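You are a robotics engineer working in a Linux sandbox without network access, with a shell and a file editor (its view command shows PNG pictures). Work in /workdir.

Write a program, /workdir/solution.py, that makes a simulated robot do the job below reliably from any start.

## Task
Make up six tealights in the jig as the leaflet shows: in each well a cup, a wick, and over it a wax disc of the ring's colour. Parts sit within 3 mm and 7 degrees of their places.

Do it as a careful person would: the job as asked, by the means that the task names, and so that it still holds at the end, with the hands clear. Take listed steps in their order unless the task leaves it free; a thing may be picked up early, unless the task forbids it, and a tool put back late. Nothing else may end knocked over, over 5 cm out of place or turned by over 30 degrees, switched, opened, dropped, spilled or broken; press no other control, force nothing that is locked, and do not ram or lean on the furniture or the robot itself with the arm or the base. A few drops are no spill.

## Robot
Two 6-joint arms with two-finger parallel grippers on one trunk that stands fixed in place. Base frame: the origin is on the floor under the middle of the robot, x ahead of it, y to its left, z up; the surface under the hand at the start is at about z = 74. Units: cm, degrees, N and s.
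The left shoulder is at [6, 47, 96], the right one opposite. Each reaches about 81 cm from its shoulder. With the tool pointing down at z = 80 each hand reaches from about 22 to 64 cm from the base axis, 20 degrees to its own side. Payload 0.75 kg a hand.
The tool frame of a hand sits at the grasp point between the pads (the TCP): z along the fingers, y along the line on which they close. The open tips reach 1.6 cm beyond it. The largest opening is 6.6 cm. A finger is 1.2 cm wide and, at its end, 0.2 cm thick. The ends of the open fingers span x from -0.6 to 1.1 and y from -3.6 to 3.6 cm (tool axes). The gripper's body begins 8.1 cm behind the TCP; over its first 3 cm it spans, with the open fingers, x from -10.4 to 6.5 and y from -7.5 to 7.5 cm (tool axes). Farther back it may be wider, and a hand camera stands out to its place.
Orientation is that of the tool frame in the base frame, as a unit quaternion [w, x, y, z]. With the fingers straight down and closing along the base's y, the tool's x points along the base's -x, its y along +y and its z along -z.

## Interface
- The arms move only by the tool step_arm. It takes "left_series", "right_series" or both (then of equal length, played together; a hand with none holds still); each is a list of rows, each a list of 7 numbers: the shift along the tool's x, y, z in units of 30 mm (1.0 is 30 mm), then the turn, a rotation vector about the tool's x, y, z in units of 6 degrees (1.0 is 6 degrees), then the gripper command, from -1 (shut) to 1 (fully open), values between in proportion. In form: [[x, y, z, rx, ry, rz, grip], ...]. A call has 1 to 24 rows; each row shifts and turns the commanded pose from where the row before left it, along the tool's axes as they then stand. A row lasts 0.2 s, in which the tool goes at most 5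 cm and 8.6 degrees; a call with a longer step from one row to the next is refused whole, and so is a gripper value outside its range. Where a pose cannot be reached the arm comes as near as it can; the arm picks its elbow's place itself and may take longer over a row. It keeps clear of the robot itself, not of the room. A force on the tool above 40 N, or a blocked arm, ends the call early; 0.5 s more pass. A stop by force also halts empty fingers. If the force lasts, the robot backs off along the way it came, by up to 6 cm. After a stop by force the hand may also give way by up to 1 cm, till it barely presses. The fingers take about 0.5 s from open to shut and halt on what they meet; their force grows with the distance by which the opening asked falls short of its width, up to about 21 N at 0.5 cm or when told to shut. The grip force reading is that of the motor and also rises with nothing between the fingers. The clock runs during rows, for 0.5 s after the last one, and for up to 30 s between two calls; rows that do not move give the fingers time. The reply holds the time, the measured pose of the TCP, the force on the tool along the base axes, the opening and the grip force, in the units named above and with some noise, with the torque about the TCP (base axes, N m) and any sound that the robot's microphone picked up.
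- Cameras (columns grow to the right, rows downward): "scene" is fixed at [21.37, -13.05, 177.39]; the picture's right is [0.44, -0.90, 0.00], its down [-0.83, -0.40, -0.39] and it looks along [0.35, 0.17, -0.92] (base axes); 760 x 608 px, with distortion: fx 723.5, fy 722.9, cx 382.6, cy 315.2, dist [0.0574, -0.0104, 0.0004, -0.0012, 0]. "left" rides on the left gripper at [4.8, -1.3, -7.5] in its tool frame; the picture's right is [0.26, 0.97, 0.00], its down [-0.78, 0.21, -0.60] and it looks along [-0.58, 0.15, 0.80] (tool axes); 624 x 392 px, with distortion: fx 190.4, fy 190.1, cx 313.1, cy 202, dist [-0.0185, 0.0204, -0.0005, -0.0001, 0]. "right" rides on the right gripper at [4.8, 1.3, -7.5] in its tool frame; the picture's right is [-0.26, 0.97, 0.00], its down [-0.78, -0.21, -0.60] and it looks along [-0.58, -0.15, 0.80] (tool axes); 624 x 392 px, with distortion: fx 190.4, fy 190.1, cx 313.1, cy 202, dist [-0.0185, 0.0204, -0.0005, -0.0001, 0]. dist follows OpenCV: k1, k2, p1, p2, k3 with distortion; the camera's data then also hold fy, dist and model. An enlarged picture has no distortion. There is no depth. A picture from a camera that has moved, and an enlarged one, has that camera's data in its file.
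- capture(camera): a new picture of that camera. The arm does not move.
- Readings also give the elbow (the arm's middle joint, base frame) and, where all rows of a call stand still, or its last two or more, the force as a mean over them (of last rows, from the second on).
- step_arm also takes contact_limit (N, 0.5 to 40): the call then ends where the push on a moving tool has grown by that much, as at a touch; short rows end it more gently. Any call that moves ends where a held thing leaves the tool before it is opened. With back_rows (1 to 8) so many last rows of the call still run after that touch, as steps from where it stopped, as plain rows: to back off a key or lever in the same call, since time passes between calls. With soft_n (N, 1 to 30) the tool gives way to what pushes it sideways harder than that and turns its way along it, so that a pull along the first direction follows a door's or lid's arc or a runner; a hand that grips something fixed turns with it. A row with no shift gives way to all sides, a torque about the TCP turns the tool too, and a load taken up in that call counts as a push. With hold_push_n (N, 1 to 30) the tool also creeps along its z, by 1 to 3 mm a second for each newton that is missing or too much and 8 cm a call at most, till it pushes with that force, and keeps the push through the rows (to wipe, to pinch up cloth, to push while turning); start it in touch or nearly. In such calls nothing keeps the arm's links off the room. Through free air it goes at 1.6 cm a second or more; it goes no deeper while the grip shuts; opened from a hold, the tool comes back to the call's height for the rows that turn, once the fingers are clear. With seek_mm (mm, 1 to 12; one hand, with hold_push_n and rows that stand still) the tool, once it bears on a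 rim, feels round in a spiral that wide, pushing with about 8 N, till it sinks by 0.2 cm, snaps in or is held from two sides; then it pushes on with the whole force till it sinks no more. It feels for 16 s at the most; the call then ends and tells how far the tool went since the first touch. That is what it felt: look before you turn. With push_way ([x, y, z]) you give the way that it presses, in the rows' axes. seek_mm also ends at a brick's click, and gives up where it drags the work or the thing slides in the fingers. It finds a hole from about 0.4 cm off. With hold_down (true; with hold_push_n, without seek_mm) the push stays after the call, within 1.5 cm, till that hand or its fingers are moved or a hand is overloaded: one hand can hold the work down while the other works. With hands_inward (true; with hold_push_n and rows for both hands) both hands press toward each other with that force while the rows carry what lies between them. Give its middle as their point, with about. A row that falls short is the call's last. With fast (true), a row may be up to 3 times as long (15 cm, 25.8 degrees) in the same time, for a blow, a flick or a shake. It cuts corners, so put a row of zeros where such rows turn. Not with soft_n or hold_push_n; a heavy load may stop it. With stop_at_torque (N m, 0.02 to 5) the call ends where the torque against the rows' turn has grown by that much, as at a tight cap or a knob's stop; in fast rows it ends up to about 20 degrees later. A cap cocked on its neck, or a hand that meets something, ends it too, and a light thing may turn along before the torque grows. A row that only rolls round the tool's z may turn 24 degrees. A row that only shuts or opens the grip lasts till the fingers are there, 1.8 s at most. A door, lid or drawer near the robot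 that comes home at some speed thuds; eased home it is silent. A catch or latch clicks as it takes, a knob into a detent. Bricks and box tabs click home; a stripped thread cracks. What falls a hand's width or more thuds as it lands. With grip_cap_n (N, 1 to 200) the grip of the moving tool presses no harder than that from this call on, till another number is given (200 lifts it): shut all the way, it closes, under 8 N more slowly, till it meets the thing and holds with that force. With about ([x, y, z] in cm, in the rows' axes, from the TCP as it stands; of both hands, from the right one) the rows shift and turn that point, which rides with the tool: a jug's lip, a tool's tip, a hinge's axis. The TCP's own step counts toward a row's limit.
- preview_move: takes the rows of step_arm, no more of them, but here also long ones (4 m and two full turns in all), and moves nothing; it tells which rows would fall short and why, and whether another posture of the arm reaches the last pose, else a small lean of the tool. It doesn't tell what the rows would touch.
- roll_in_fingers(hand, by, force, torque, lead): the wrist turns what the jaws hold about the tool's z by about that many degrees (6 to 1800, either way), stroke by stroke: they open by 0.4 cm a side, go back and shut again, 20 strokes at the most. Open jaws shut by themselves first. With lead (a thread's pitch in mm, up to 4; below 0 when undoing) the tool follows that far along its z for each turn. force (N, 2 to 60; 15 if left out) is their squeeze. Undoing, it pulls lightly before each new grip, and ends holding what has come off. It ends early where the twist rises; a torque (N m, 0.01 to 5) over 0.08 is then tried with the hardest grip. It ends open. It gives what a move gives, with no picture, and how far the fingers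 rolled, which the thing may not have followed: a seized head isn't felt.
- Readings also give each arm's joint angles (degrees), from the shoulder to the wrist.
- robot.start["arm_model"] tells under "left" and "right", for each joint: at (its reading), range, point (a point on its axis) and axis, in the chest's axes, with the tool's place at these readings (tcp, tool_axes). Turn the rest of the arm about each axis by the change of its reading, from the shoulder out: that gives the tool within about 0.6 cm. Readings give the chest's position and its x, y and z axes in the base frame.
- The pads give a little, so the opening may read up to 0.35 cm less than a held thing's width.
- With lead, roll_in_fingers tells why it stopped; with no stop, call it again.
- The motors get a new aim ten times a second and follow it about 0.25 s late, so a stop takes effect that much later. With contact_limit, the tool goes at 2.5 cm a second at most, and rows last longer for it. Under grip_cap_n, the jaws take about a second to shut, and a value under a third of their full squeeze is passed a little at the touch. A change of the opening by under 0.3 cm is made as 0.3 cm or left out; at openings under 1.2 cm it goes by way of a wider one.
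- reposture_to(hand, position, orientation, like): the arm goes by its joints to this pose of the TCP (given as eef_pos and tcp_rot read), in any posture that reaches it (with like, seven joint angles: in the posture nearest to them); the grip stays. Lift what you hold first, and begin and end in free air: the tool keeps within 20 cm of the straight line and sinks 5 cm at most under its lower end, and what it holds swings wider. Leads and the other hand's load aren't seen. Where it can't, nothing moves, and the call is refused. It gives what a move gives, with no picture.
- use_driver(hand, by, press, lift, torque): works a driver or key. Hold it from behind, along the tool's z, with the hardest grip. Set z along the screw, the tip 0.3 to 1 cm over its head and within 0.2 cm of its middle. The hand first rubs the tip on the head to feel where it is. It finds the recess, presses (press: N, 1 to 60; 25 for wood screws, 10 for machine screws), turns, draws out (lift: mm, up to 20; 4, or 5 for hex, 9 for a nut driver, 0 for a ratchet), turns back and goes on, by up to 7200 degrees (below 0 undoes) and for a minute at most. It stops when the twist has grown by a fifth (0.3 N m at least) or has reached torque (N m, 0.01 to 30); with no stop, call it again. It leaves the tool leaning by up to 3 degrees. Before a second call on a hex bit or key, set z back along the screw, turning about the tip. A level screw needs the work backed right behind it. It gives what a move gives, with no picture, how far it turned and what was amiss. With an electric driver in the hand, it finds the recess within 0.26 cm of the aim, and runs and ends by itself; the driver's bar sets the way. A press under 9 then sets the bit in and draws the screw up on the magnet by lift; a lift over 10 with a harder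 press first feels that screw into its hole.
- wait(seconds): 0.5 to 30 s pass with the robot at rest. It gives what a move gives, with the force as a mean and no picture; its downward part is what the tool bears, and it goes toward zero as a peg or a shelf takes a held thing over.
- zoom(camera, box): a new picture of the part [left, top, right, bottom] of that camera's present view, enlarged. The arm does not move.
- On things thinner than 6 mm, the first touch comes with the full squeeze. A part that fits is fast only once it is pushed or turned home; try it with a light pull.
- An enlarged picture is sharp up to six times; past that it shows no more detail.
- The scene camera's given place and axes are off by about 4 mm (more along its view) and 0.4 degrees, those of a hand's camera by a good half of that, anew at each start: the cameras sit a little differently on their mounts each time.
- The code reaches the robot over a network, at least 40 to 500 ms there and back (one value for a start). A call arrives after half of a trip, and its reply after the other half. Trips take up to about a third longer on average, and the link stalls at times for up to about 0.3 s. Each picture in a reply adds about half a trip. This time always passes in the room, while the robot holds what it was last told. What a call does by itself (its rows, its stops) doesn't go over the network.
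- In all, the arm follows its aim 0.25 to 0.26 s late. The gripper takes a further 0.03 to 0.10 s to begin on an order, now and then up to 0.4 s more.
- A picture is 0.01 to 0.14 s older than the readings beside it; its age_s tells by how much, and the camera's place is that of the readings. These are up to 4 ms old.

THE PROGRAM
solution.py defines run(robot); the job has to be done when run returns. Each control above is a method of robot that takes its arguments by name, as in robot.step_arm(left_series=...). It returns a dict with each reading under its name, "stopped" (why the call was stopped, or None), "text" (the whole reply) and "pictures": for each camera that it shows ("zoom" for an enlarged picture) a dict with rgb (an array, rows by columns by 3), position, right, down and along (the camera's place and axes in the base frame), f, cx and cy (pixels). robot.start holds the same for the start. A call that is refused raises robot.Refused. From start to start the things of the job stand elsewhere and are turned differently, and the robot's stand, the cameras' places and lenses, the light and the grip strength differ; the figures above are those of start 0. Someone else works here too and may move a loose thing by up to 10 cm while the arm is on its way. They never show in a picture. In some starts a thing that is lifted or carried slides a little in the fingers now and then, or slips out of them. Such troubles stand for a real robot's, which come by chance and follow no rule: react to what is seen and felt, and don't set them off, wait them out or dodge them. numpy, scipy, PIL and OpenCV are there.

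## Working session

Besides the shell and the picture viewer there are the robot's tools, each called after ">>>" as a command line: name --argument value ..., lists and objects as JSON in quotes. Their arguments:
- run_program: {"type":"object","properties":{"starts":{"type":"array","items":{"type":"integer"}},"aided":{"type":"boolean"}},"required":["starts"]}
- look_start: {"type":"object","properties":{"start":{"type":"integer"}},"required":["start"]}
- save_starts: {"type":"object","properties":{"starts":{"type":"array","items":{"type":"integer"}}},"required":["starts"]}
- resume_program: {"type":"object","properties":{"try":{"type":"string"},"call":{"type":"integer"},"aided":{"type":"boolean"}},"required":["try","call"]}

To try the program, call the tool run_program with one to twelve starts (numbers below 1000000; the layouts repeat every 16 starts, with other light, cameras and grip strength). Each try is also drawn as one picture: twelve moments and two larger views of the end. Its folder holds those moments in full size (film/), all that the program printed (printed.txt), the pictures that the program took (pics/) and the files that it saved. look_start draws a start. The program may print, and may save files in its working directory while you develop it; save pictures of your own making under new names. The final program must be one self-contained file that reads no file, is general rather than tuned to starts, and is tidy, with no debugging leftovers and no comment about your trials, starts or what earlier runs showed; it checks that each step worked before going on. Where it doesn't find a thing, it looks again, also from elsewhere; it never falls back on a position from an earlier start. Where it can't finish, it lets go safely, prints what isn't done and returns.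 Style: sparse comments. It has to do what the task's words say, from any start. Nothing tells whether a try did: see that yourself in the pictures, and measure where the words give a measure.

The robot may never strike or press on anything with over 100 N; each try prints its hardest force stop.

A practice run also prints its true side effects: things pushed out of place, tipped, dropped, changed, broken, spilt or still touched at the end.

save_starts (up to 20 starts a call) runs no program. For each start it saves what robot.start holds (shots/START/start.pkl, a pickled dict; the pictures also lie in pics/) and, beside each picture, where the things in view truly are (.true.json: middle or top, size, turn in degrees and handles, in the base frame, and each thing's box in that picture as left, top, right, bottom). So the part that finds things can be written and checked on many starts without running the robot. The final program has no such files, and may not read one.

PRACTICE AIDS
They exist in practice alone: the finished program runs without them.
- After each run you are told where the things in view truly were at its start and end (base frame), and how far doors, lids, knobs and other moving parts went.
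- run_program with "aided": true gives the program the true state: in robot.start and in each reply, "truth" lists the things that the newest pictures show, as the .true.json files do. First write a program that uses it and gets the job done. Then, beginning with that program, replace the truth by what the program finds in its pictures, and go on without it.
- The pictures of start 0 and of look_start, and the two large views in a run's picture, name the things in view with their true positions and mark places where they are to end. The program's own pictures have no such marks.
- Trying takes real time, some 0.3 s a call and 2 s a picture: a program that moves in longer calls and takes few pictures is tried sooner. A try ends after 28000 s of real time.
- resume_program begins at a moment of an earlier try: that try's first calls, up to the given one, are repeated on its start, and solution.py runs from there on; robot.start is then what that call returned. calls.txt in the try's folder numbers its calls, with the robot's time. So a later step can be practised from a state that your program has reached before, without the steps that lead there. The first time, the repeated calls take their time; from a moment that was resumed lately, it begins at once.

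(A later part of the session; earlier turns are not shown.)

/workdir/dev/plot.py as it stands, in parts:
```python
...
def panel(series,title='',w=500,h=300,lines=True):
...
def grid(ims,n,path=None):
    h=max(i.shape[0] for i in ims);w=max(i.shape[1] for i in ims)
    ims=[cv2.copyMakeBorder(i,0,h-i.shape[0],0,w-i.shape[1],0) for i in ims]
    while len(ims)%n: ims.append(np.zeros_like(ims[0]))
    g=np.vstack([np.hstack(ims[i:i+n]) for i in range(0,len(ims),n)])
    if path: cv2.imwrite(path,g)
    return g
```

```bash
cd /workdir
cat > dev/p1_geom.py <<'E'
"""Make up six tealights in the jig: cups, then wicks, then wax discs. Lengths are in cm."""
from dataclasses import dataclass

import cv2
import numpy as np
from scipy.spatial.transform import Rotation

UP = np.array([0.0, 0.0, 1.0])
TOOL_DOWN = np.diag([-1.0, 1.0, -1.0])
rad, deg, norm = np.radians, np.degrees, np.linalg.norm


# ---------------------------------------------------------------- geometry

def unit(v):
    v = np.asarray(v, float)
    return v / np.maximum(norm(v, axis=-1, keepdims=True), 1e-9)


def dot(a, b):
    return (a * b).sum(-1)


def turn(v):
    v = np.asarray(v, float)
    return Rotation.from_rotvec(v.reshape(-1, 3)).as_matrix().reshape(v.shape + (3,))


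def about(axis, angle):
    return turn(np.asarray(angle, float)[..., None] * np.eye(3)[axis])


def rotvec(R):
    return Rotation.from_matrix(R).as_rotvec()


def angle_between(a, b):
    return deg(np.arccos(np.clip(dot(unit(a), unit(b)), -1, 1)))


def wrap(a):
    return (a + np.pi) % (2 * np.pi) - np.pi


def heading(a):
    a = np.asarray(a, float)
    return np.stack([np.cos(a), np.sin(a), 0 * a], -1)


def swing(a, b):
    """The shortest rotation that takes direction a to direction b."""
    return turn(unit(np.cross(a, b)) * rad(angle_between(a, b))[..., None])


def basis(n):
    u = unit(np.cross(n, [0.6, 0.48, 0.64]))
    return u, np.cross(n, u)


class Chain:
    """Waist, shoulder, elbow, forearm roll, wrist pitch and tool roll of one arm."""

    def __init__(self, model, chest):
        point = np.array(model['point']) + chest
        self.shoulder = point[1]
        self.upper = norm(point[3] - point[1])
        self.fore = norm(point[5] - point[3])
        self.hand = norm(np.array(model['tcp']) + chest - point[5])
        rise = np.arcsin((point[3, 2] - point[1, 2]) / self.upper)
        self.lowest = rise + rad(model['at'][1] - model['range'][1][1])

    def links(self, q):
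        waist = about(2, q[..., 0])
        elbow = self.shoulder + self.upper * (waist @ about(1, -q[..., 1]))[..., 0]
        fore = waist @ about(1, -q[..., 1] - q[..., 2])
        wrist = elbow + self.fore * fore[..., 0]
        rolled = fore @ about(0, q[..., 3])
        R = rolled @ about(1, q[..., 4] + np.pi / 2) @ about(2, q[..., 5])
        axes = [waist[..., 2], -waist[..., 1], -waist[..., 1], fore[..., 0], rolled[..., 1], R[..., 2]]
        return elbow, wrist, wrist + self.hand * R[..., 2], R, axes

    def pose(self, q):
        return self.links(q)[2:4]

    def jacobian(self, q, point):
        elbow, wrist, _, _, axes = self.links(q)
        pivots = np.array([self.shoulder, self.shoulder, elbow, wrist, wrist, wrist])
        return np.hstack([np.cross(axes, point - pivots), axes]).T

    def joints(self, p, R):
        w = p - self.hand * R[..., 2] - self.shoulder
        a, b = self.upper, self.fore
        span = np.minimum(norm(w, axis=-1), a + b - 1e-6)
        q0 = np.arctan2(w[..., 1], w[..., 0])
        q1 = np.arcsin(w[..., 2] / norm(w, axis=-1)) + np.arccos(
            np.clip((a * a + span ** 2 - b * b) / (2 * a * span), -1, 1))
        q2 = -np.arccos(np.clip((span ** 2 - a * a - b * b) / (2 * a * b), -1, 1))
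        M = np.swapaxes(about(2, q0) @ about(1, -q1 - q2), -1, -2) @ R
        q3 = np.arctan2(M[..., 1, 2], -M[..., 2, 2])
        q4 = np.arccos(np.clip(M[..., 0, 2], -1, 1))
        q5 = np.arctan2(M[..., 0, 1], -M[..., 0, 0])
        return np.stack([q0, q1, q2, q3, q4, q5], -1)

    def margin(self, q):
        """Degrees left before a joint limit, full stretch or the wrist's singularity."""
        d = deg(q)
        return np.min([d[..., 1] - deg(self.lowest), (-d[..., 2] - 14) / 2, (d[..., 2] + 160) / 2,
                       (85 - abs(d[..., 3])) / 2, (d[..., 4] - 12) / 2, 124 - d[..., 4],
                       172 - abs(d[..., 5])], axis=0)

    def polar(self, p, R):
        """A pose as bearing, radius and height about the shoulder, the tool's lean and its roll."""
        d = p - self.shoulder
        bearing = np.arctan2(d[1], d[0])
        local = about(2, -bearing) @ R
        lean = swing(-UP, local[:, 2])
        rest = TOOL_DOWN @ lean.T @ local
        return np.r_[bearing, np.hypot(d[0], d[1]), p[2], rotvec(lean)[:2], np.arctan2(rest[1, 0], rest[0, 0])]

    def cartesian(self, c):
        p = self.shoulder * [1, 1, 0] + c[..., 1:2] * heading(c[..., 0]) + c[..., 2:3] * UP
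        lean = turn(np.concatenate([c[..., 3:5], 0 * c[..., :1]], -1))
        return p, about(2, c[..., 0]) @ lean @ TOOL_DOWN @ about(2, c[..., 5])
E
cat > dev/e5.py <<'E'
import pickle
def quat(q):
    return Rotation.from_quat([q[1], q[2], q[3], q[0]]).as_matrix()
class A:
    def __init__(s,robot,side,log):
        s.robot,s.side,s.log=robot,side,log
        s.ch=Chain(robot.start['arm_model'][side],np.array([0,0,96.]))
        s.read(robot.start); s.cp,s.cR=s.p,s.R; s.g=1; s.cq=s.q.copy()
    def read(s,r):
        s.p=np.array(r[s.side+'_eef_pos']); s.R=quat(r[s.side+'_tcp_rot']); s.q=s.ch.joints(s.p,s.R)
    def send(s,Q,tag):
        rows=[]; q0=s.q.copy()
        for q in Q:
            p,R=s.ch.pose(q)
            rows.append([*map(float,s.cR.T@(p-s.cp)/3),*map(float,deg(rotvec(s.cR.T@R))/6),s.g]); s.cp,s.cR=p,R
        for i in range(0,len(rows),24): r=s.robot.step_arm(**{s.side+'_series':rows[i:i+24]})
        s.read(r); s.cq=Q[-1].copy()
        s.log.append((s.side,tag,q0,s.cq.copy(),s.q.copy(),s.p.copy(),r['t'],r['stopped']))
    def go(s,c,tag,step=3.0):
        c0=s.ch.polar(s.cp,s.cR); c=np.array(c,float)
        p,R=s.ch.cartesian(np.linspace(c0,c,20))
        L=norm(np.diff(p,axis=0),axis=1).sum(); T=sum(deg(norm(rotvec(a.T@b))) for a,b in zip(R,R[1:]))
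        n=int(max(L/step,T/7))+1
        s.send(s.ch.joints(*s.ch.cartesian(np.linspace(c0,c,n+1)[1:])),tag)
def box(cam,lo,hi):
    P=np.array([[x,y,z] for x in(lo[0],hi[0]) for y in(lo[1],hi[1]) for z in (74,78)])
    X=(P-cam['position'])@np.array([cam['right'],cam['down'],cam['along']]).T
    uv=X[:,:2]/X[:,2:]; r2=(uv**2).sum(1)[:,None]; k=cam['dist']
    uv=uv*(1+k[0]*r2+k[1]*r2*r2)*cam['f']+[cam['cx'],cam['cy']]
    return [float(v) for v in np.r_[np.clip(uv.min(0),0,[750,598]),np.clip(uv.max(0),10,[760,608])]]
def run(robot):
    log=[]; pics=[]
    arms=[A(robot,'left',log),A(robot,'right',log)]
    for a,sg in zip(arms,(-1,1)): a.go([sg*rad(68),27,97,0,0,0],'park')
    cam=robot.start['pictures']['scene']
    pics.append(robot.capture(camera='scene')['pictures']['scene'])
    pics.append(robot.zoom(camera='scene',box=box(cam,(30,-50),(80,55)))['pictures']['zoom'])
    for y in (-44,-20,4,28):
        for x in (38,55):
            pics.append(robot.zoom(camera='scene',box=box(cam,(x,y),(x+17,y+24)))['pictures']['zoom'])
    rs=np.random.RandomState(1)
    for a,sg in zip(arms,(-1,1)):
        for k in range(10):
            r=rs.uniform(40,68)
            a.go([sg*rad(rs.uniform(45,60)),r,rs.uniform(84,92),0,-rad(max(0,r-54)*2.8),rad(rs.uniform(-20,20))],'rand')
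        c=np.array([sg*rad(57),55,82,0,0,0])
        for k in range(8):
            a.go(c+[0,0,2.5,0,0,0],'up'); a.go(c+[0,0.05*(k>3)*(k-3),0,0,0,0],'rep',0.7)
        a.go([sg*rad(68),27,97,0,0,0],'park')
    pickle.dump((log,pics),open('log.pkl','wb'))
E
cat dev/p1_geom.py dev/e5.py > solution.py; python3 - <<'E'
import pickle,sys
sys.path.insert(0,'/workdir')
from solution import *
for s in (0,9,11):
  d=pickle.load(open(f'/workdir/shots/{s}/start.pkl','rb'))
  for h in('left','right'):
    ch=Chain(d['arm_model'][h],np.array([0,0,96.])); p=np.array(d[h+'_eef_pos']); R=quat(d[h+'_tcp_rot']); q=ch.joints(p,R)
    print(ch.upper,ch.fore,ch.hand,deg(ch.lowest),deg(q).round(1),d[h+'_joint angles'],abs(ch.pose(q)[1]-R).max(),norm(ch.pose(q)[0]-p),abs(ch.cartesian(ch.polar(p,R))[1]-R).max())
E
```

```text
30.583945134661743 29.994074414790667 19.971775083852712 8.76861194498682 [-28.7  72.1 -79.4   0.1  83.4 -28.6] [28.7, 6.7, 0.0, 90.6, -0.1, 83.5, 28.6] 2.0816681711721685e-16 1.7404671430534633e-14 2.34708086299662e-15
30.586568947824148 29.997579902385457 19.97200540756988 8.778434367631707 [ 53.5  53.9 -57.3   0.3  87.4  53.3] [53.5, 24.9, 0.0, 68.5, 0.3, 87.4, 53.3] 5.551115123125783e-16 3.061317943962309e-14 6.949302244763089e-15
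30.587136185004308 30.002169921524015 19.96753865652949 8.774498509536501 [ 63.7  76.3 -75.5  -0.   93.2  63.4] [-63.7, 2.4, 0.0, 86.8, 0.1, 93.2, -63.5] 3.3306690738754696e-16 3.552713678800501e-15 9.228728892196614e-16
30.582539135918715 29.994669526434194 19.971204270148558 8.766541208516395 [ 51.8  62.7 -61.4  -0.1  92.   51.7] [51.8, 16.0, 0.0, 72.6, 0.1, 92.0, 51.7] 1.43982048506075e-16 1.8202241076109967e-14 3.5492442318485473e-15
30.58913696069243 29.999003316777042 19.9814463940927 8.777441308495952 [-40.5  71.7 -72.6   0.1  89.8 -40.4] [40.5, 7.1, 0.0, 83.9, -0.1, 89.8, 40.4] 4.440892098500626e-16 2.2748467065386707e-14 2.345346139520643e-15
30.58425248391728 29.99663647811201 19.973747770511167 8.766310895041894 [-33.3  76.4 -76.   -0.   92.5 -33.3] [-33.3, 2.3, 0.0, 87.3, -0.1, 92.5, -33.3] 4.440892098500626e-16 7.105427357601002e-15 1.908195823574488e-15
```

>>> run_program --starts '[2,3,7,9,11,13]'

```text
start 2: the program ran to its end; ended at 114 s after 66 calls; force stops 0; side effects: none; picture: runs/008_start2/film.png
truly, at the start (base frame, cm): tealight jig middle [53.5, -2.0, 75.1], turned -90.0 degrees; tealight cup middle [64.8, 26.1, 75.6], turned 158.0 degrees; wick middle [54.6, 11.7, 75.7], turned 0.0 degrees; cream wax disc middle [47.9, -18.2, 75.5], turned 171.0 degrees; tealight cup middle [50.0, 34.1, 75.6], turned -154.0 degrees; wick middle [45.7, 12.1, 75.7], turned 140.0 degrees; red wax disc middle [41.2, -16.4, 75.1], turned 50.0 degrees; tealight cup middle [67.2, 15.7, 75.6], turned -44.0 degrees; wick middle [54.0, 27.6, 76.6], turned 61.0 degrees; green wax disc middle [61.7, -37.6, 75.5], turned 35.0 degrees; tealight cup middle [59.0, 33.1, 75.6], turned 140.0 degrees; wick middle [50.0, -23.6, 76.6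], turned 48.0 degrees; red wax disc middle [68.6, -27.5, 75.2], turned -42.0 degrees; tealight cup middle [48.6, 22.7, 75.6], turned -170.0 degrees; wick middle [58.7, -22.3, 76.6], turned 95.0 degrees; green wax disc middle [61.4, -30.8, 75.5], turned 83.0 degrees
truly, at the end (base frame, cm): tealight jig middle [53.5, -2.0, 75.1], turned -90.0 degrees; tealight cup middle [64.8, 26.1, 75.6], turned 158.0 degrees; wick middle [54.6, 11.7, 75.7], turned 0.0 degrees; cream wax disc middle [47.9, -18.2, 75.5], turned 171.0 degrees; tealight cup middle [50.0, 34.1, 75.6], turned -154.0 degrees; wick middle [45.7, 12.1, 75.7], turned 140.0 degrees; red wax disc middle [41.2, -16.4, 75.1], turned 50.0 degrees; tealight cup middle [67.2, 15.7, 75.6], turned -44.0 degrees; wick middle [54.0, 27.6, 76.6], turned 61.0 degrees; green wax disc middle [61.7, -37.6, 75.5], turned 35.0 degrees; tealight cup middle [59.0, 33.1, 75.6], turned 140.0 degrees; wick middle [50.0, -23.6, 76.6], turned 48.0 degrees; red wax disc middle [68.6, -27.5, 75.2], turned -42.0 degrees; tealight cup middle [48.6, 22.7, 75.6], turned -170.0 degrees; wick middle [58.7, -22.3, 76.6], turned 95.0 degrees; green wax disc middle [61.4, -30.8, 75.5], turned 83.0 degrees

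start 3: the program ran to its end; ended at 97 s after 66 calls; force stops 0; side effects: none; picture: runs/008_start3/film.png
truly, at the start (base frame, cm): tealight jig middle [56.7, -4.0, 75.1], turned 180.0 degrees; tealight cup middle [45.8, 30.9, 75.6], turned -90.0 degrees; wick middle [65.8, 37.2, 74.4], turned -148.0 degrees; cream wax disc middle [58.2, -20.0, 75.5], turned 164.0 degrees; tealight cup middle [41.5, 12.0, 75.3], turned -83.0 degrees; wick middle [66.8, 10.8, 74.4], turned -146.0 degrees; red wax disc middle [49.0, -21.1, 75.5], turned -92.0 degrees; tealight cup middle [62.0, 12.4, 75.4], turned 71.0 degrees; wick middle [60.1, 34.2, 76.6], turned 172.0 degrees; green wax disc middle [55.5, -31.1, 75.5], turned -100.0 degrees; tealight cup middle [55.7, 32.2, 75.6], turned 10.0 degrees; wick middle [59.7, -28.6, 76.6], turned 174.0 degrees; red wax disc middle [63.1, -34.2, 75.5], turned -113.0 degrees; tealight cup middle [66.7, 28.0, 75.6], turned 53.0 degrees; wick middle [66.1, -39.1, 76.6], turned 109.0 degrees; green wax disc middle [66.9, -17.3, 75.3], turned 14.0 degrees
truly, at the end (base frame, cm): tealight jig middle [56.7, -4.0, 75.1], turned 180.0 degrees; tealight cup middle [45.8, 30.9, 75.6], turned -90.0 degrees; wick middle [65.8, 37.2, 74.4], turned -148.0 degrees; cream wax disc middle [58.2, -20.0, 75.5], turned 164.0 degrees; tealight cup middle [41.5, 12.0, 75.3], turned -83.0 degrees; wick middle [66.8, 10.8, 74.4], turned -146.0 degrees; red wax disc middle [49.0, -21.1, 75.5], turned -92.0 degrees; tealight cup middle [62.0, 12.4, 75.4], turned 71.0 degrees; wick middle [60.1, 34.2, 76.6], turned 172.0 degrees; green wax disc middle [55.5, -31.1, 75.5], turned -100.0 degrees; tealight cup middle [55.7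, 32.2, 75.6], turned 10.0 degrees; wick middle [59.7, -28.6, 76.6], turned 174.0 degrees; red wax disc middle [63.1, -34.2, 75.5], turned -113.0 degrees; tealight cup middle [66.7, 28.0, 75.6], turned 53.0 degrees; wick middle [66.1, -39.1, 76.6], turned 109.0 degrees; green wax disc middle [66.9, -17.3, 75.3], turned 14.0 degrees

start 7: the program ran to its end; ended at 90 s after 66 calls; force stops 0; side effects: none; picture: runs/008_start7/film.png
truly, at the start (base frame, cm): tealight jig middle [53.5, -2.0, 75.1], turned -90.0 degrees; tealight cup middle [46.4, 35.1, 75.6], turned 153.0 degrees; wick middle [51.7, 12.0, 75.7], turned -125.0 degrees; cream wax disc middle [54.5, -17.3, 75.5], turned -47.0 degrees; tealight cup middle [47.1, 26.5, 75.6], turned 143.0 degrees; wick middle [57.5, 11.9, 75.7], turned 123.0 degrees; red wax disc middle [47.4, -16.7, 75.5], turned -167.0 degrees; tealight cup middle [60.7, 33.3, 75.6], turned 66.0 degrees; wick middle [47.3, 11.6, 74.4], turned -177.0 degrees; green wax disc middle [68.4, -22.8, 75.5], turned 80.0 degrees; tealight cup middle [53.5, 32.1, 75.6], turned 89.0 degrees; wick middle [63.6, -16.9, 76.6], turned 14.0 degrees; red wax disc middle [58.7, -35.6, 75.5], turned 99.0 degrees; tealight cup middle [67.0, 20.4, 75.4], turned -91.0 degrees; wick middle [59.3, -15.5, 76.6], turned -35.0 degrees; green wax disc middle [49.8, -28.6, 75.5], turned 1.0 degrees
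truly, at the end (base frame, cm): tealight jig middle [53.5, -2.0, 75.1], turned -90.0 degrees; tealight cup middle [46.4, 35.1, 75.6], turned 153.0 degrees; wick middle [51.7, 12.0, 75.7], turned -125.0 degrees; cream wax disc middle [54.5, -17.3, 75.5], turned -47.0 degrees; tealight cup middle [47.1, 26.5, 75.6], turned 143.0 degrees; wick middle [57.5, 11.9, 75.7], turned 123.0 degrees; red wax disc middle [47.4, -16.7, 75.5], turned -167.0 degrees; tealight cup middle [60.7, 33.3, 75.6], turned 66.0 degrees; wick middle [47.3, 11.6, 74.4], turned -177.0 degrees; green wax disc middle [68.4, -22.8, 75.5], turned 80.0 degrees; tealight cup middle [53.5, 32.1, 75.6], turned 89.0 degrees; wick middle [63.6, -16.9, 76.6], turned 14.0 degrees; red wax disc middle [58.7, -35.6, 75.5], turned 99.0 degrees; tealight cup middle [67.0, 20.4, 75.4], turned -91.0 degrees; wick middle [59.3, -15.5, 76.6], turned -35.0 degrees; green wax disc middle [49.8, -28.6, 75.5], turned 1.0 degrees

start 9: the program ran to its end; ended at 82 s after 67 calls; force stops 0; side effects: none; picture: runs/008_start9/film.png
truly, at the start (base frame, cm): tealight jig middle [49.8, -3.2, 75.1], turned -98.0 degrees; tealight cup middle [54.1, 30.7, 75.6], turned -68.0 degrees; wick middle [60.0, 11.7, 75.7], turned 143.0 degrees; cream wax disc middle [47.0, -20.0, 75.5], turned -69.0 degrees; tealight cup middle [65.6, 12.4, 75.3], turned -27.0 degrees; wick middle [65.0, 27.6, 76.6], turned -150.0 degrees; red wax disc middle [66.8, -34.6, 75.5], turned 99.0 degrees; tealight cup middle [43.5, 12.3, 75.4], turned 86.0 degrees; wick middle [58.3, 38.1, 74.4], turned -171.0 degrees; green wax disc middle [57.2, -33.3, 75.5], turned 128.0 degrees; tealight cup middle [57.9,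 19.1, 75.6], turned 74.0 degrees; wick middle [66.3, -26.8, 76.6], turned -180.0 degrees; red wax disc middle [47.3, -35.0, 75.5], turned -90.0 degrees; tealight cup middle [63.0, 35.3, 75.6], turned 156.0 degrees; wick middle [59.5, -40.6, 75.8], turned 2.0 degrees; green wax disc middle [57.4, -24.0, 75.5], turned 72.0 degrees
truly, at the end (base frame, cm): tealight jig middle [49.8, -3.2, 75.1], turned -98.0 degrees; tealight cup middle [54.1, 30.7, 75.6], turned -68.0 degrees; wick middle [60.0, 11.7, 75.7], turned 143.0 degrees; cream wax disc middle [47.0, -20.0, 75.5], turned -69.0 degrees; tealight cup middle [65.6, 12.4, 75.3], turned -27.0 degrees; wick middle [65.0, 27.6, 76.6], turned -150.0 degrees; red wax disc middle [66.8, -34.6, 75.5], turned 99.0 degrees; tealight cup middle [43.5, 12.3, 75.4], turned 86.0 degrees; wick middle [58.3, 38.1, 74.4], turned -171.0 degrees; green wax disc middle [57.2, -33.3, 75.5], turned 128.0 degrees; tealight cup middle [57.9, 19.1, 75.6], turned 74.0 degrees; wick middle [66.3, -26.8, 76.6], turned -180.0 degrees; red wax disc middle [47.3, -35.0, 75.5], turned -90.0 degrees; tealight cup middle [63.0, 35.3, 75.6], turned 156.0 degrees; wick middle [59.5, -40.6, 75.8], turned 2.0 degrees; green wax disc middle [57.4, -24.0, 75.5], turned 72.0 degrees

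start 11: the program ran to its end; ended at 87 s after 66 calls; force stops 0; side effects: none; picture: runs/008_start11/film.png
truly, at the start (base frame, cm): tealight jig middle [46.9, 4.4, 75.1], turned -84.0 degrees; tealight cup middle [46.5, 21.7, 75.6], turned -3.0 degrees; wick middle [68.8, 26.7, 75.7], turned 149.0 degrees; cream wax disc middle [60.5, -27.3, 75.5], turned 70.0 degrees; tealight cup middle [67.4, 21.6, 75.5], turned 128.0 degrees; wick middle [53.5, 23.5, 76.6], turned -164.0 degrees; red wax disc middle [66.7, -18.4, 75.5], turned 105.0 degrees; tealight cup middle [59.3, 33.1, 75.6], turned 85.0 degrees; wick middle [69.3, 32.0, 74.4], turned 79.0 degrees; green wax disc middle [57.6, -21.8, 75.5], turned -88.0 degrees; tealight cup middle [57.8, 38.8, 75.6], turned 79.0 degrees; wick middle [65.0, -8.5, 74.4], turned 2.0 degrees; red wax disc middle [48.3, -28.5, 75.5], turned -6.0 degrees; tealight cup middle [66.6, 37.5, 75.6], turned -148.0 degrees; wick middle [45.2, -9.4, 74.4], turned -175.0 degrees; green wax disc middle [51.8, -12.4, 75.5], turned 168.0 degrees
truly, at the end (base frame, cm): tealight jig middle [46.9, 4.4, 75.1], turned -84.0 degrees; tealight cup middle [46.5, 21.7, 75.6], turned -3.0 degrees; wick middle [68.8, 26.7, 75.7], turned 149.0 degrees; cream wax disc middle [60.5, -27.3, 75.5], turned 70.0 degrees; tealight cup middle [67.4, 21.6, 75.5], turned 128.0 degrees; wick middle [53.5, 23.5, 76.6], turned -164.0 degrees; red wax disc middle [66.7, -18.4, 75.5], turned 105.0 degrees; tealight cup middle [59.3, 33.1, 75.6], turned 85.0 degrees; wick middle [69.3, 32.0, 74.4], turned 79.0 degrees; green wax disc middle [57.6, -21.8, 75.5], turned -88.0 degrees; tealight cup middle [57.8, 38.8, 75.6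], turned 79.0 degrees; wick middle [65.0, -8.5, 74.4], turned 2.0 degrees; red wax disc middle [48.3, -28.5, 75.5], turned -6.0 degrees; tealight cup middle [66.6, 37.5, 75.6], turned -148.0 degrees; wick middle [45.2, -9.4, 74.4], turned -175.0 degrees; green wax disc middle [51.8, -12.4, 75.5], turned 168.0 degrees

start 13: the program ran to its end; ended at 92 s after 66 calls; force stops 0; side effects: none; picture: runs/008_start13/film.png
truly, at the start (base frame, cm): tealight jig middle [51.4, 2.4, 75.1], turned 165.0 degrees; tealight cup middle [47.2, 34.9, 75.6], turned 88.0 degrees; wick middle [66.0, 34.3, 76.6], turned 142.0 degrees; cream wax disc middle [45.6, -21.7, 75.5], turned 169.0 degrees; tealight cup middle [47.0, 27.9, 75.6], turned 88.0 degrees; wick middle [55.0, 33.4, 76.6], turned 84.0 degrees; red wax disc middle [52.8, -12.3, 75.5], turned 18.0 degrees; tealight cup middle [48.2, 22.0, 75.6], turned -163.0 degrees; wick middle [65.3, 37.9, 76.6], turned -40.0 degrees; green wax disc middle [60.8, -22.6, 75.5], turned -109.0 degrees; tealight cup middle [56.6, 39.1, 75.5], turned 28.0 degrees; wick middle [67.0, -15.2, 76.6], turned 143.0 degrees; red wax disc middle [49.4, -33.6, 75.5], turned -79.0 degrees; tealight cup middle [66.7, 20.7, 75.6], turned 122.0 degrees; wick middle [55.1, -25.2, 76.6], turned -61.0 degrees; green wax disc middle [66.5, -27.1, 75.5], turned -53.0 degrees
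truly, at the end (base frame, cm): tealight jig middle [51.4, 2.4, 75.1], turned 165.0 degrees; tealight cup middle [47.2, 34.9, 75.6], turned 88.0 degrees; wick middle [66.0, 34.3, 76.6], turned 142.0 degrees; cream wax disc middle [45.6, -21.7, 75.5], turned 169.0 degrees; tealight cup middle [47.0, 27.9, 75.6], turned 88.0 degrees; wick middle [55.0, 33.4, 76.6], turned 84.0 degrees; red wax disc middle [52.8, -12.3, 75.5], turned 18.0 degrees; tealight cup middle [48.2, 22.0, 75.6], turned -163.0 degrees; wick middle [65.3, 37.9, 76.6], turned -40.0 degrees; green wax disc middle [60.8, -22.6, 75.5], turned -109.0 degrees; tealight cup middle [56.6, 39.1, 75.5], turned 28.0 degrees; wick middle [67.0, -15.2, 76.6], turned 143.0 degrees; red wax disc middle [49.4, -33.6, 75.5], turned -79.0 degrees; tealight cup middle [66.7, 20.7, 75.6], turned 122.0 degrees; wick middle [55.1, -25.2, 76.6], turned -61.0 degrees; green wax disc middle [66.5, -27.1, 75.5], turned -53.0 degrees
```

```bash
cd /workdir
ls -l --time-style=full-iso runs/008_start*/log.pkl | cut -c30-; cat > /tmp/an5.py <<'E'
import sys; sys.path.insert(0,'dev')
from p1_geom import *
from plot import *
import pickle
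np.set_printoptions(precision=2,suppress=True,linewidth=200)
ims=[]
for s in (2,3,7,9,11,13):
    log,pics=pickle.load(open(f'runs/008_start{s}/log.pkl','rb'))
    ims.append(pics[1]['rgb'][...,::-1].copy())
    for side in('left','right'):
        L=[l for l in log if l[0]==side and l[1] in('rand',)]
        mv=deg(np.array([l[3]-l[2] for l in L])); er=deg(np.array([l[3]-l[4] for l in L]))
        out=''
        for j in range(6):
            for sg in(1,-1):
                e=er[mv[:,j]*sg>1.5,j]
                out+=' %5.2f±%.2f'%(e.mean(),e.std()) if len(e) else '     -     '
            out+=' |'
        print(s,side[0],out)
        L=[l for l in log if l[0]==side and l[1]=='rep']
        c=np.array([[np.arctan2(l[5][1]-(47 if side=='left' else -47),l[5][0]-6)*55,np.hypot(l[5][0]-6,abs(l[5][1])-47),l[5][2]] for l in L])
        if s in(2,3,7): print('    rep mm tan',((c-c[0])*10)[:,0],'rad',((c-c[0])*10)[:,1],'z',((c-c[0])*10)[:,2])
grid(ims,2,'/tmp/a.png')
E
python3 /tmp/an5.py
```

```text
3037 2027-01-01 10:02:35.266897532 +0000 runs/008_start11/log.pkl
3037 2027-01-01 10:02:26.586897166 +0000 runs/008_start13/log.pkl
3037 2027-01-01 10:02:42.139415614 +0000 runs/008_start2/log.pkl
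3037 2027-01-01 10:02:41.202897782 +0000 runs/008_start3/log.pkl
3037 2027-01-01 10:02:26.982897183 +0000 runs/008_start7/log.pkl
3510 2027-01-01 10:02:25.682897128 +0000 runs/008_start9/log.pkl
2 l   0.10±0.17 -0.29±0.14 |  1.87±0.09 -0.36±0.24 | -0.13±0.54 -0.61±0.37 |     -          -      |  0.01±0.29 -0.80±0.56 |  0.51±0.23 -0.22±0.22 |
    rep mm tan [ 0.   -0.02  0.02  0.13  0.28  0.23  0.5   0.95] rad [ 0.    0.58 -0.58 -0.39  0.66  1.11  0.33  1.46] z [ 0.   0.  -1.8 -1.1  0.4  0.5 -1.  -0.6]
2 r   0.20±0.07 -0.26±0.15 |  1.57±0.36 -0.73±0.48 |  0.79±1.00 -0.64±0.42 |     -          -      |  0.01±0.38 -0.13±0.33 |  0.20±0.25 -0.04±0.27 |
    rep mm tan [0.   1.32 2.02 1.98 1.35 1.46 1.13 1.2 ] rad [ 0.    0.57 -0.36  0.5   0.07  0.24 -0.26  1.12] z [ 0.   0.2 -1.5 -1.1 -1.4 -1.4 -3.  -3.4]
3 l   0.09±0.10 -0.16±0.03 |  1.88±0.08 -0.71±0.27 |  0.82±0.50 -1.01±0.19 |     -          -      |  0.29±0.21 -0.32±0.50 |  0.15±0.05 -0.52±0.17 |
    rep mm tan [0.   0.67 0.94 0.85 1.07 0.36 0.44 0.46] rad [ 0.    0.43  0.02 -0.4  -0.37  0.36  2.07  1.49] z [ 0.   0.2 -1.4 -1.1 -0.8 -0.3  0.4 -1.2]
3 r   0.13±0.05 -0.21±0.10 |  1.70±0.14 -0.56±0.17 |  0.50±0.33 -0.80±0.16 |     -          -      | -0.05±0.08 -0.55±0.14 |  0.21±0.19 -0.25±0.18 |
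    rep mm tan [0.   0.34 0.17 0.24 0.8  0.92 0.87 1.35] rad [ 0.   -1.3  -0.11  0.56  0.31  1.42  0.98  0.43] z [ 0.  -2.8 -0.1  0.5  0.2  1.   1.   0.4]
7 l   0.25±0.09 -0.16±0.11 |  1.78±0.00 -0.50±0.20 |  0.47±0.46 -0.88±0.18 |     -          -      |  0.03±0.44 -0.51±0.33 |  0.25±0.15  0.05±0.17 |
    rep mm tan [0.   0.12 0.15 0.35 0.36 0.49 0.51 1.01] rad [ 0.   -1.47 -1.33 -0.37  0.36 -0.4   1.05  1.37] z [ 0.  -2.7 -2.4 -0.7 -1.3 -1.9  0.1 -0.1]
7 r   0.09±0.10 -0.19±0.07 |  1.46±0.19 -0.57±0.21 |  0.63±0.42 -0.50±0.29 |     -          -      |  0.19±0.25 -0.38±0.19 |  0.15±0.31 -0.41±0.16 |
    rep mm tan [0.   0.58 0.74 0.66 0.55 0.51 0.71 0.51] rad [ 0.    0.34  0.59 -0.08  0.48  0.98  1.09  1.34] z [ 0.  -1.2 -0.3 -2.1 -1.5 -0.5 -0.6 -2.6]
9 l      -      -115.86±4.98 |     -      -33.48±7.49 | 21.38±7.71 -3.40±12.35 |  5.23±10.81 21.23±0.00 |     -      -32.26±6.69 |     -      -62.61±7.17 |
9 r   0.39±0.07 -0.03±0.26 |  2.49±0.20  0.44±0.19 | -0.24±0.35 -0.77±0.18 |     -          -      | -0.22±0.22 -0.83±0.34 |  0.37±0.37 -0.65±0.13 |
11 l   0.21±0.12 -0.11±0.06 |  1.81±0.03 -0.27±0.24 | -0.11±0.49 -0.80±0.07 |     -          -      |  0.04±0.30 -0.62±0.30 |  0.51±0.06 -0.21±0.28 |
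11 r   0.13±0.03 -0.23±0.10 |  2.41±0.09  0.23±0.13 |  0.86±0.20 -0.22±0.04 |     -          -      |  0.59±0.05 -0.29±0.32 | -0.14±0.23 -0.86±0.16 |
13 l   0.20±0.05 -0.10±0.10 |  1.65±0.12 -0.66±0.25 |  0.83±0.42 -0.26±0.19 |     -          -      |  0.52±0.18 -0.14±0.57 |  0.36±0.27 -0.18±0.20 |
13 r   0.19±0.18 -0.24±0.09 |  1.54±0.10 -0.73±0.28 |  0.37±0.64 -0.53±0.27 |     -          -      |  0.33±0.22 -0.21±0.32 |  0.21±0.23 -0.37±0.22 |
```

View /tmp/a.png

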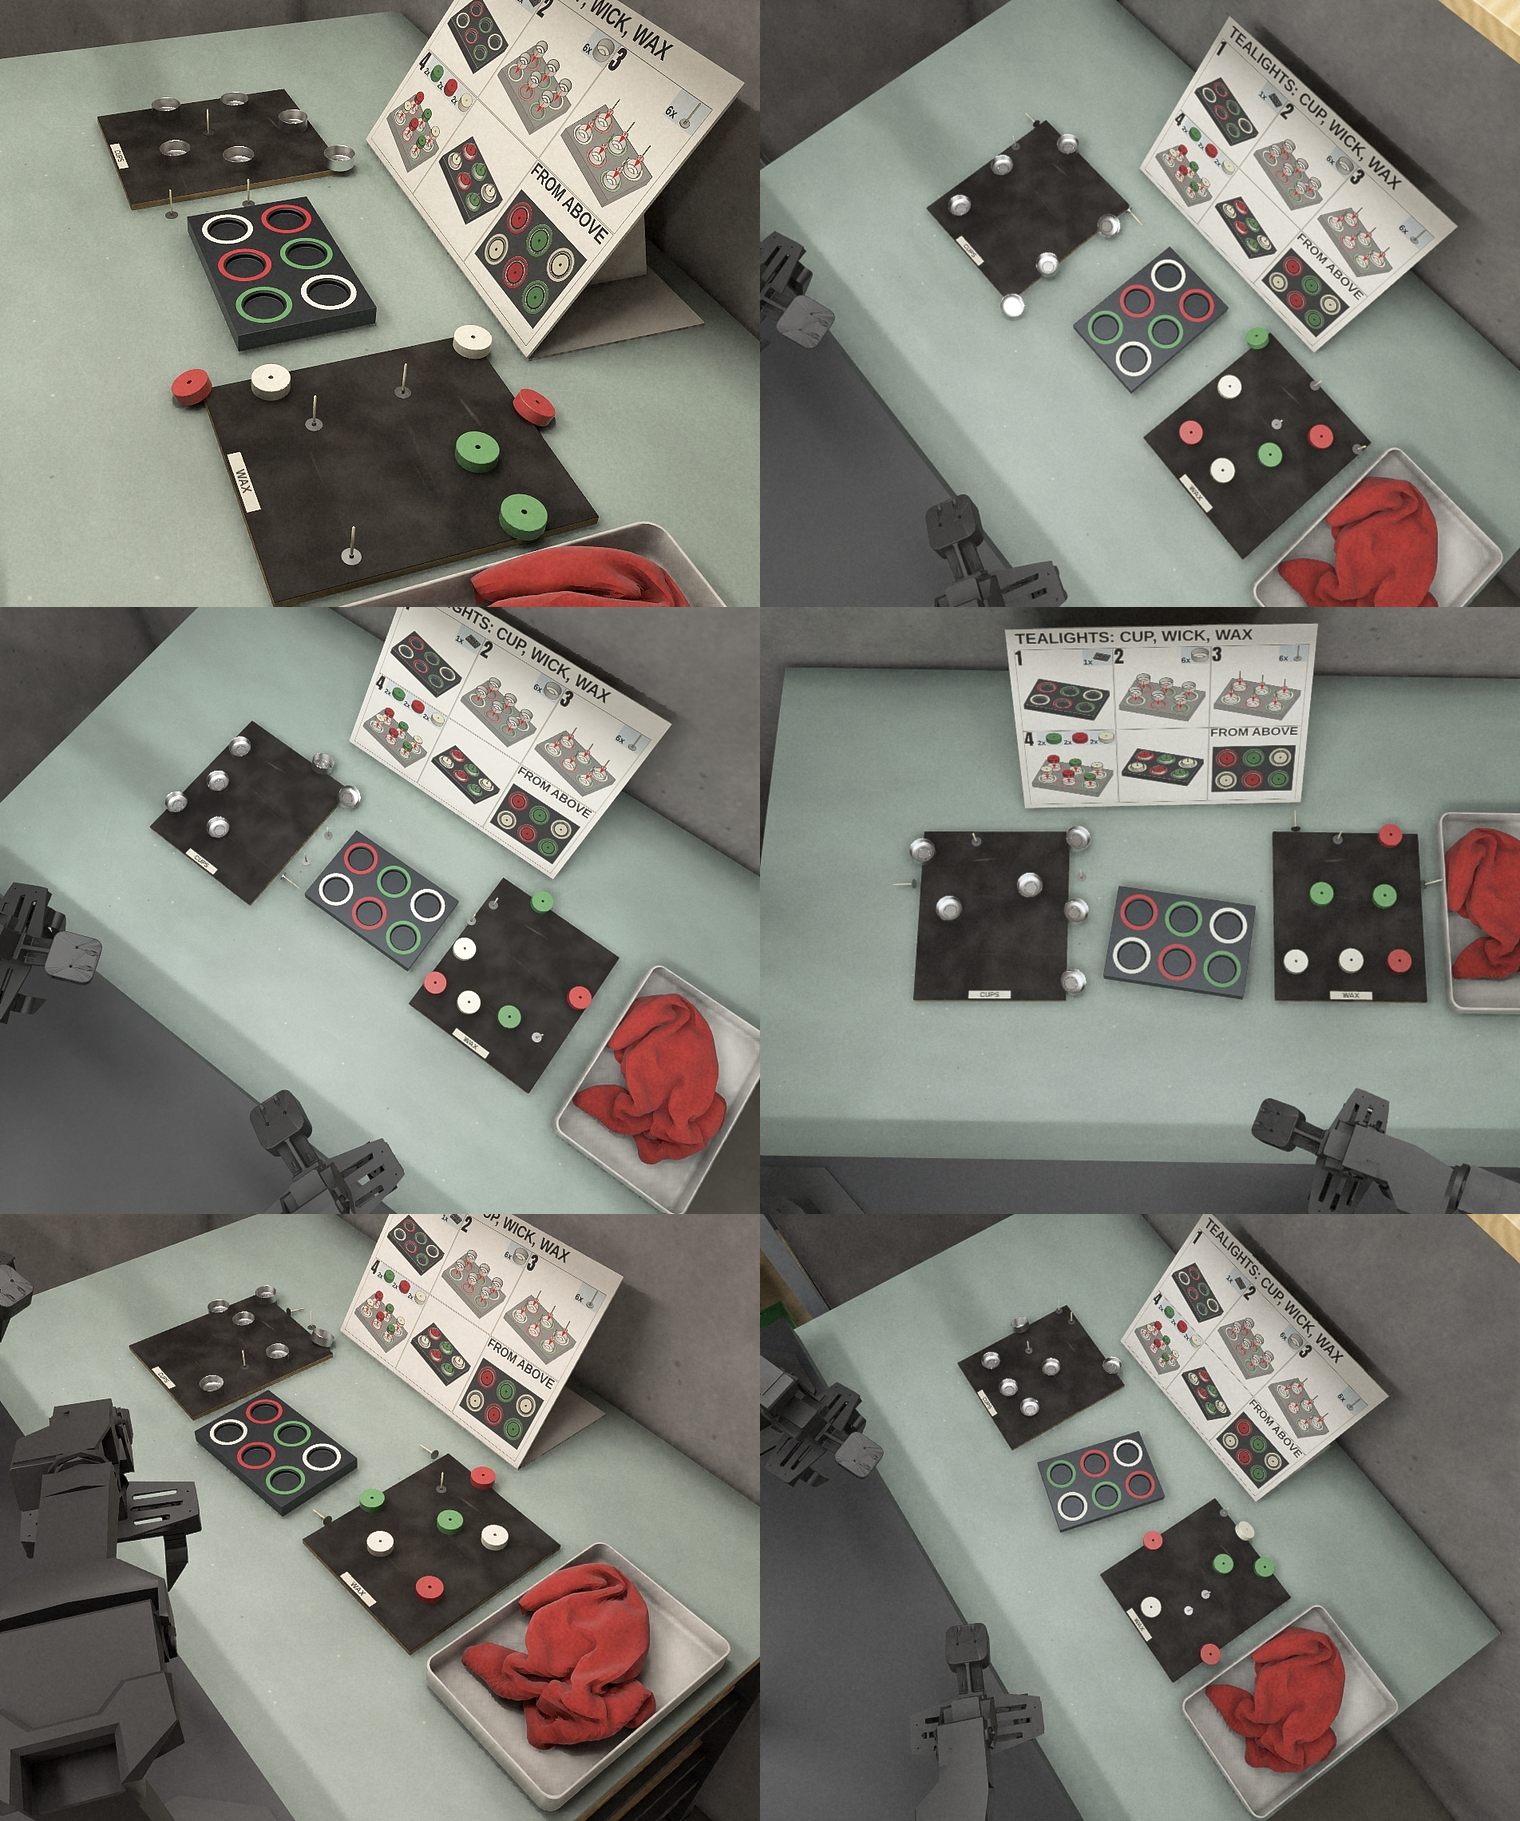

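```bash
cd /workdir; python3 - <<'E'
import sys; sys.path.insert(0,'dev')
from p1_geom import *
import pickle
np.set_printoptions(precision=1,suppress=True,linewidth=200)
log,pics=pickle.load(open(f'runs/008_start9/log.pkl','rb'))
for l in log[:5]: print(l[0],l[1],deg(l[2]),deg(l[3]),deg(l[4]),l[5],l[6],l[7])
E
python3 -c "
import cv2,numpy as np,glob
f=sorted(glob.glob('/workdir/runs/008_start9/film/*.png'))
cv2.imwrite('/tmp/a.png',np.hstack([cv2.imread(f[0]),cv2.imread(f[2])]))"
```

```text
left park [ 63.7  76.3 -75.5  -0.   93.2  63.4] [ -68.    92.7 -111.3    0.    71.4   -0. ] [ 56.2  78.2 -82.1  -0.2  90.5  58.8] [ 25.3  75.8 104. ] 2.5 stopped in row 1 (left hand): the arm was blocked; the commanded pose is now the measured one
right park [ 51.8  62.7 -61.4  -0.1  92.   51.7] [  68.    92.7 -111.3    0.    71.4    0. ] [  67.7   92.  -110.9   -0.3   71.8    0.3] [ 16.4 -22.   96.9] 5.2 None
left rand [ 56.2  78.2 -82.1  -0.2  90.5  58.8] [-55.8  38.8 -60.7   0.   68.1  -7.9] [ 56.3  76.8 -80.9  -0.5  89.8  56.7] [ 25.9  76.5 103.7] 7.3 stopped in row 3 (left hand): the arm was blocked (forearm on something outside); the commanded pose is now the measured one
left rand [ 56.3  76.8 -80.9  -0.5  89.8  56.7] [-46.4  53.5 -83.8   0.   59.7  -6.2] [ 70.9  69.4 -68.    0.4  94.9  64.1] [ 18.8  84.4 105.4] 8.8 None
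left rand [ 70.9  69.4 -68.    0.4  94.9  64.1] [-53.1  42.4 -60.5   0.   71.9   7.4] [ 58.8  71.6 -69.4  -0.2  97.1  71.6] [ 25.7  79.4 106.3] 10.2 None
```

View /tmp/a.png

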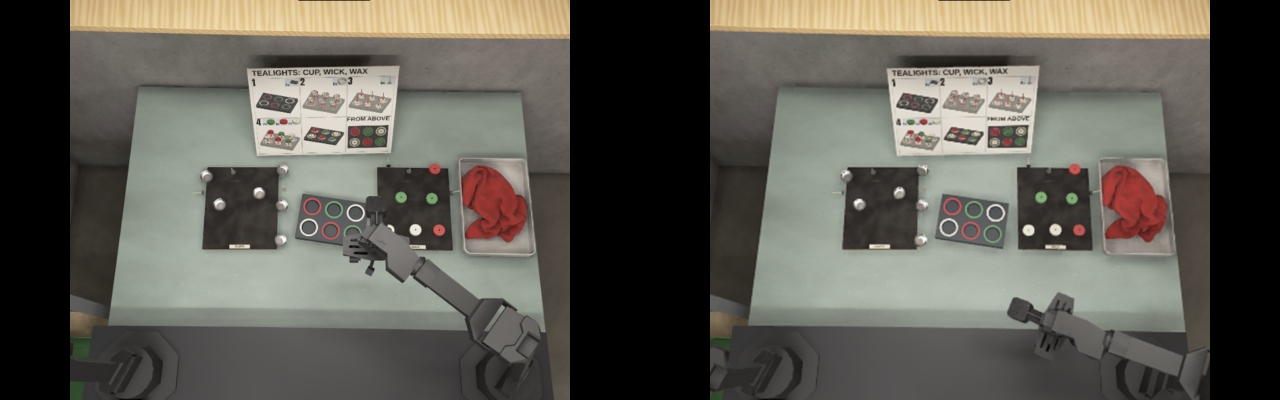

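```bash
cd /workdir; python3 -c "
import cv2,numpy as np,sys
sys.path.insert(0,'dev')
from plot import *
f=['shots/9/pics/000_left.png','shots/10/pics/000_left.png']
a=[cv2.imread(x) for x in f]
a.append(cv2.resize(cv2.imread('shots/2/pics/000_scene.png')[0:250,0:400],(624,390)))
a.append(cv2.resize(cv2.imread('shots/13/pics/000_scene.png')[0:250,0:400],(624,390)))
grid(a,2,'/tmp/a.png')"; sed -n 1,3p runs/008_start9/printed.txt
```

```text
(no output)
```

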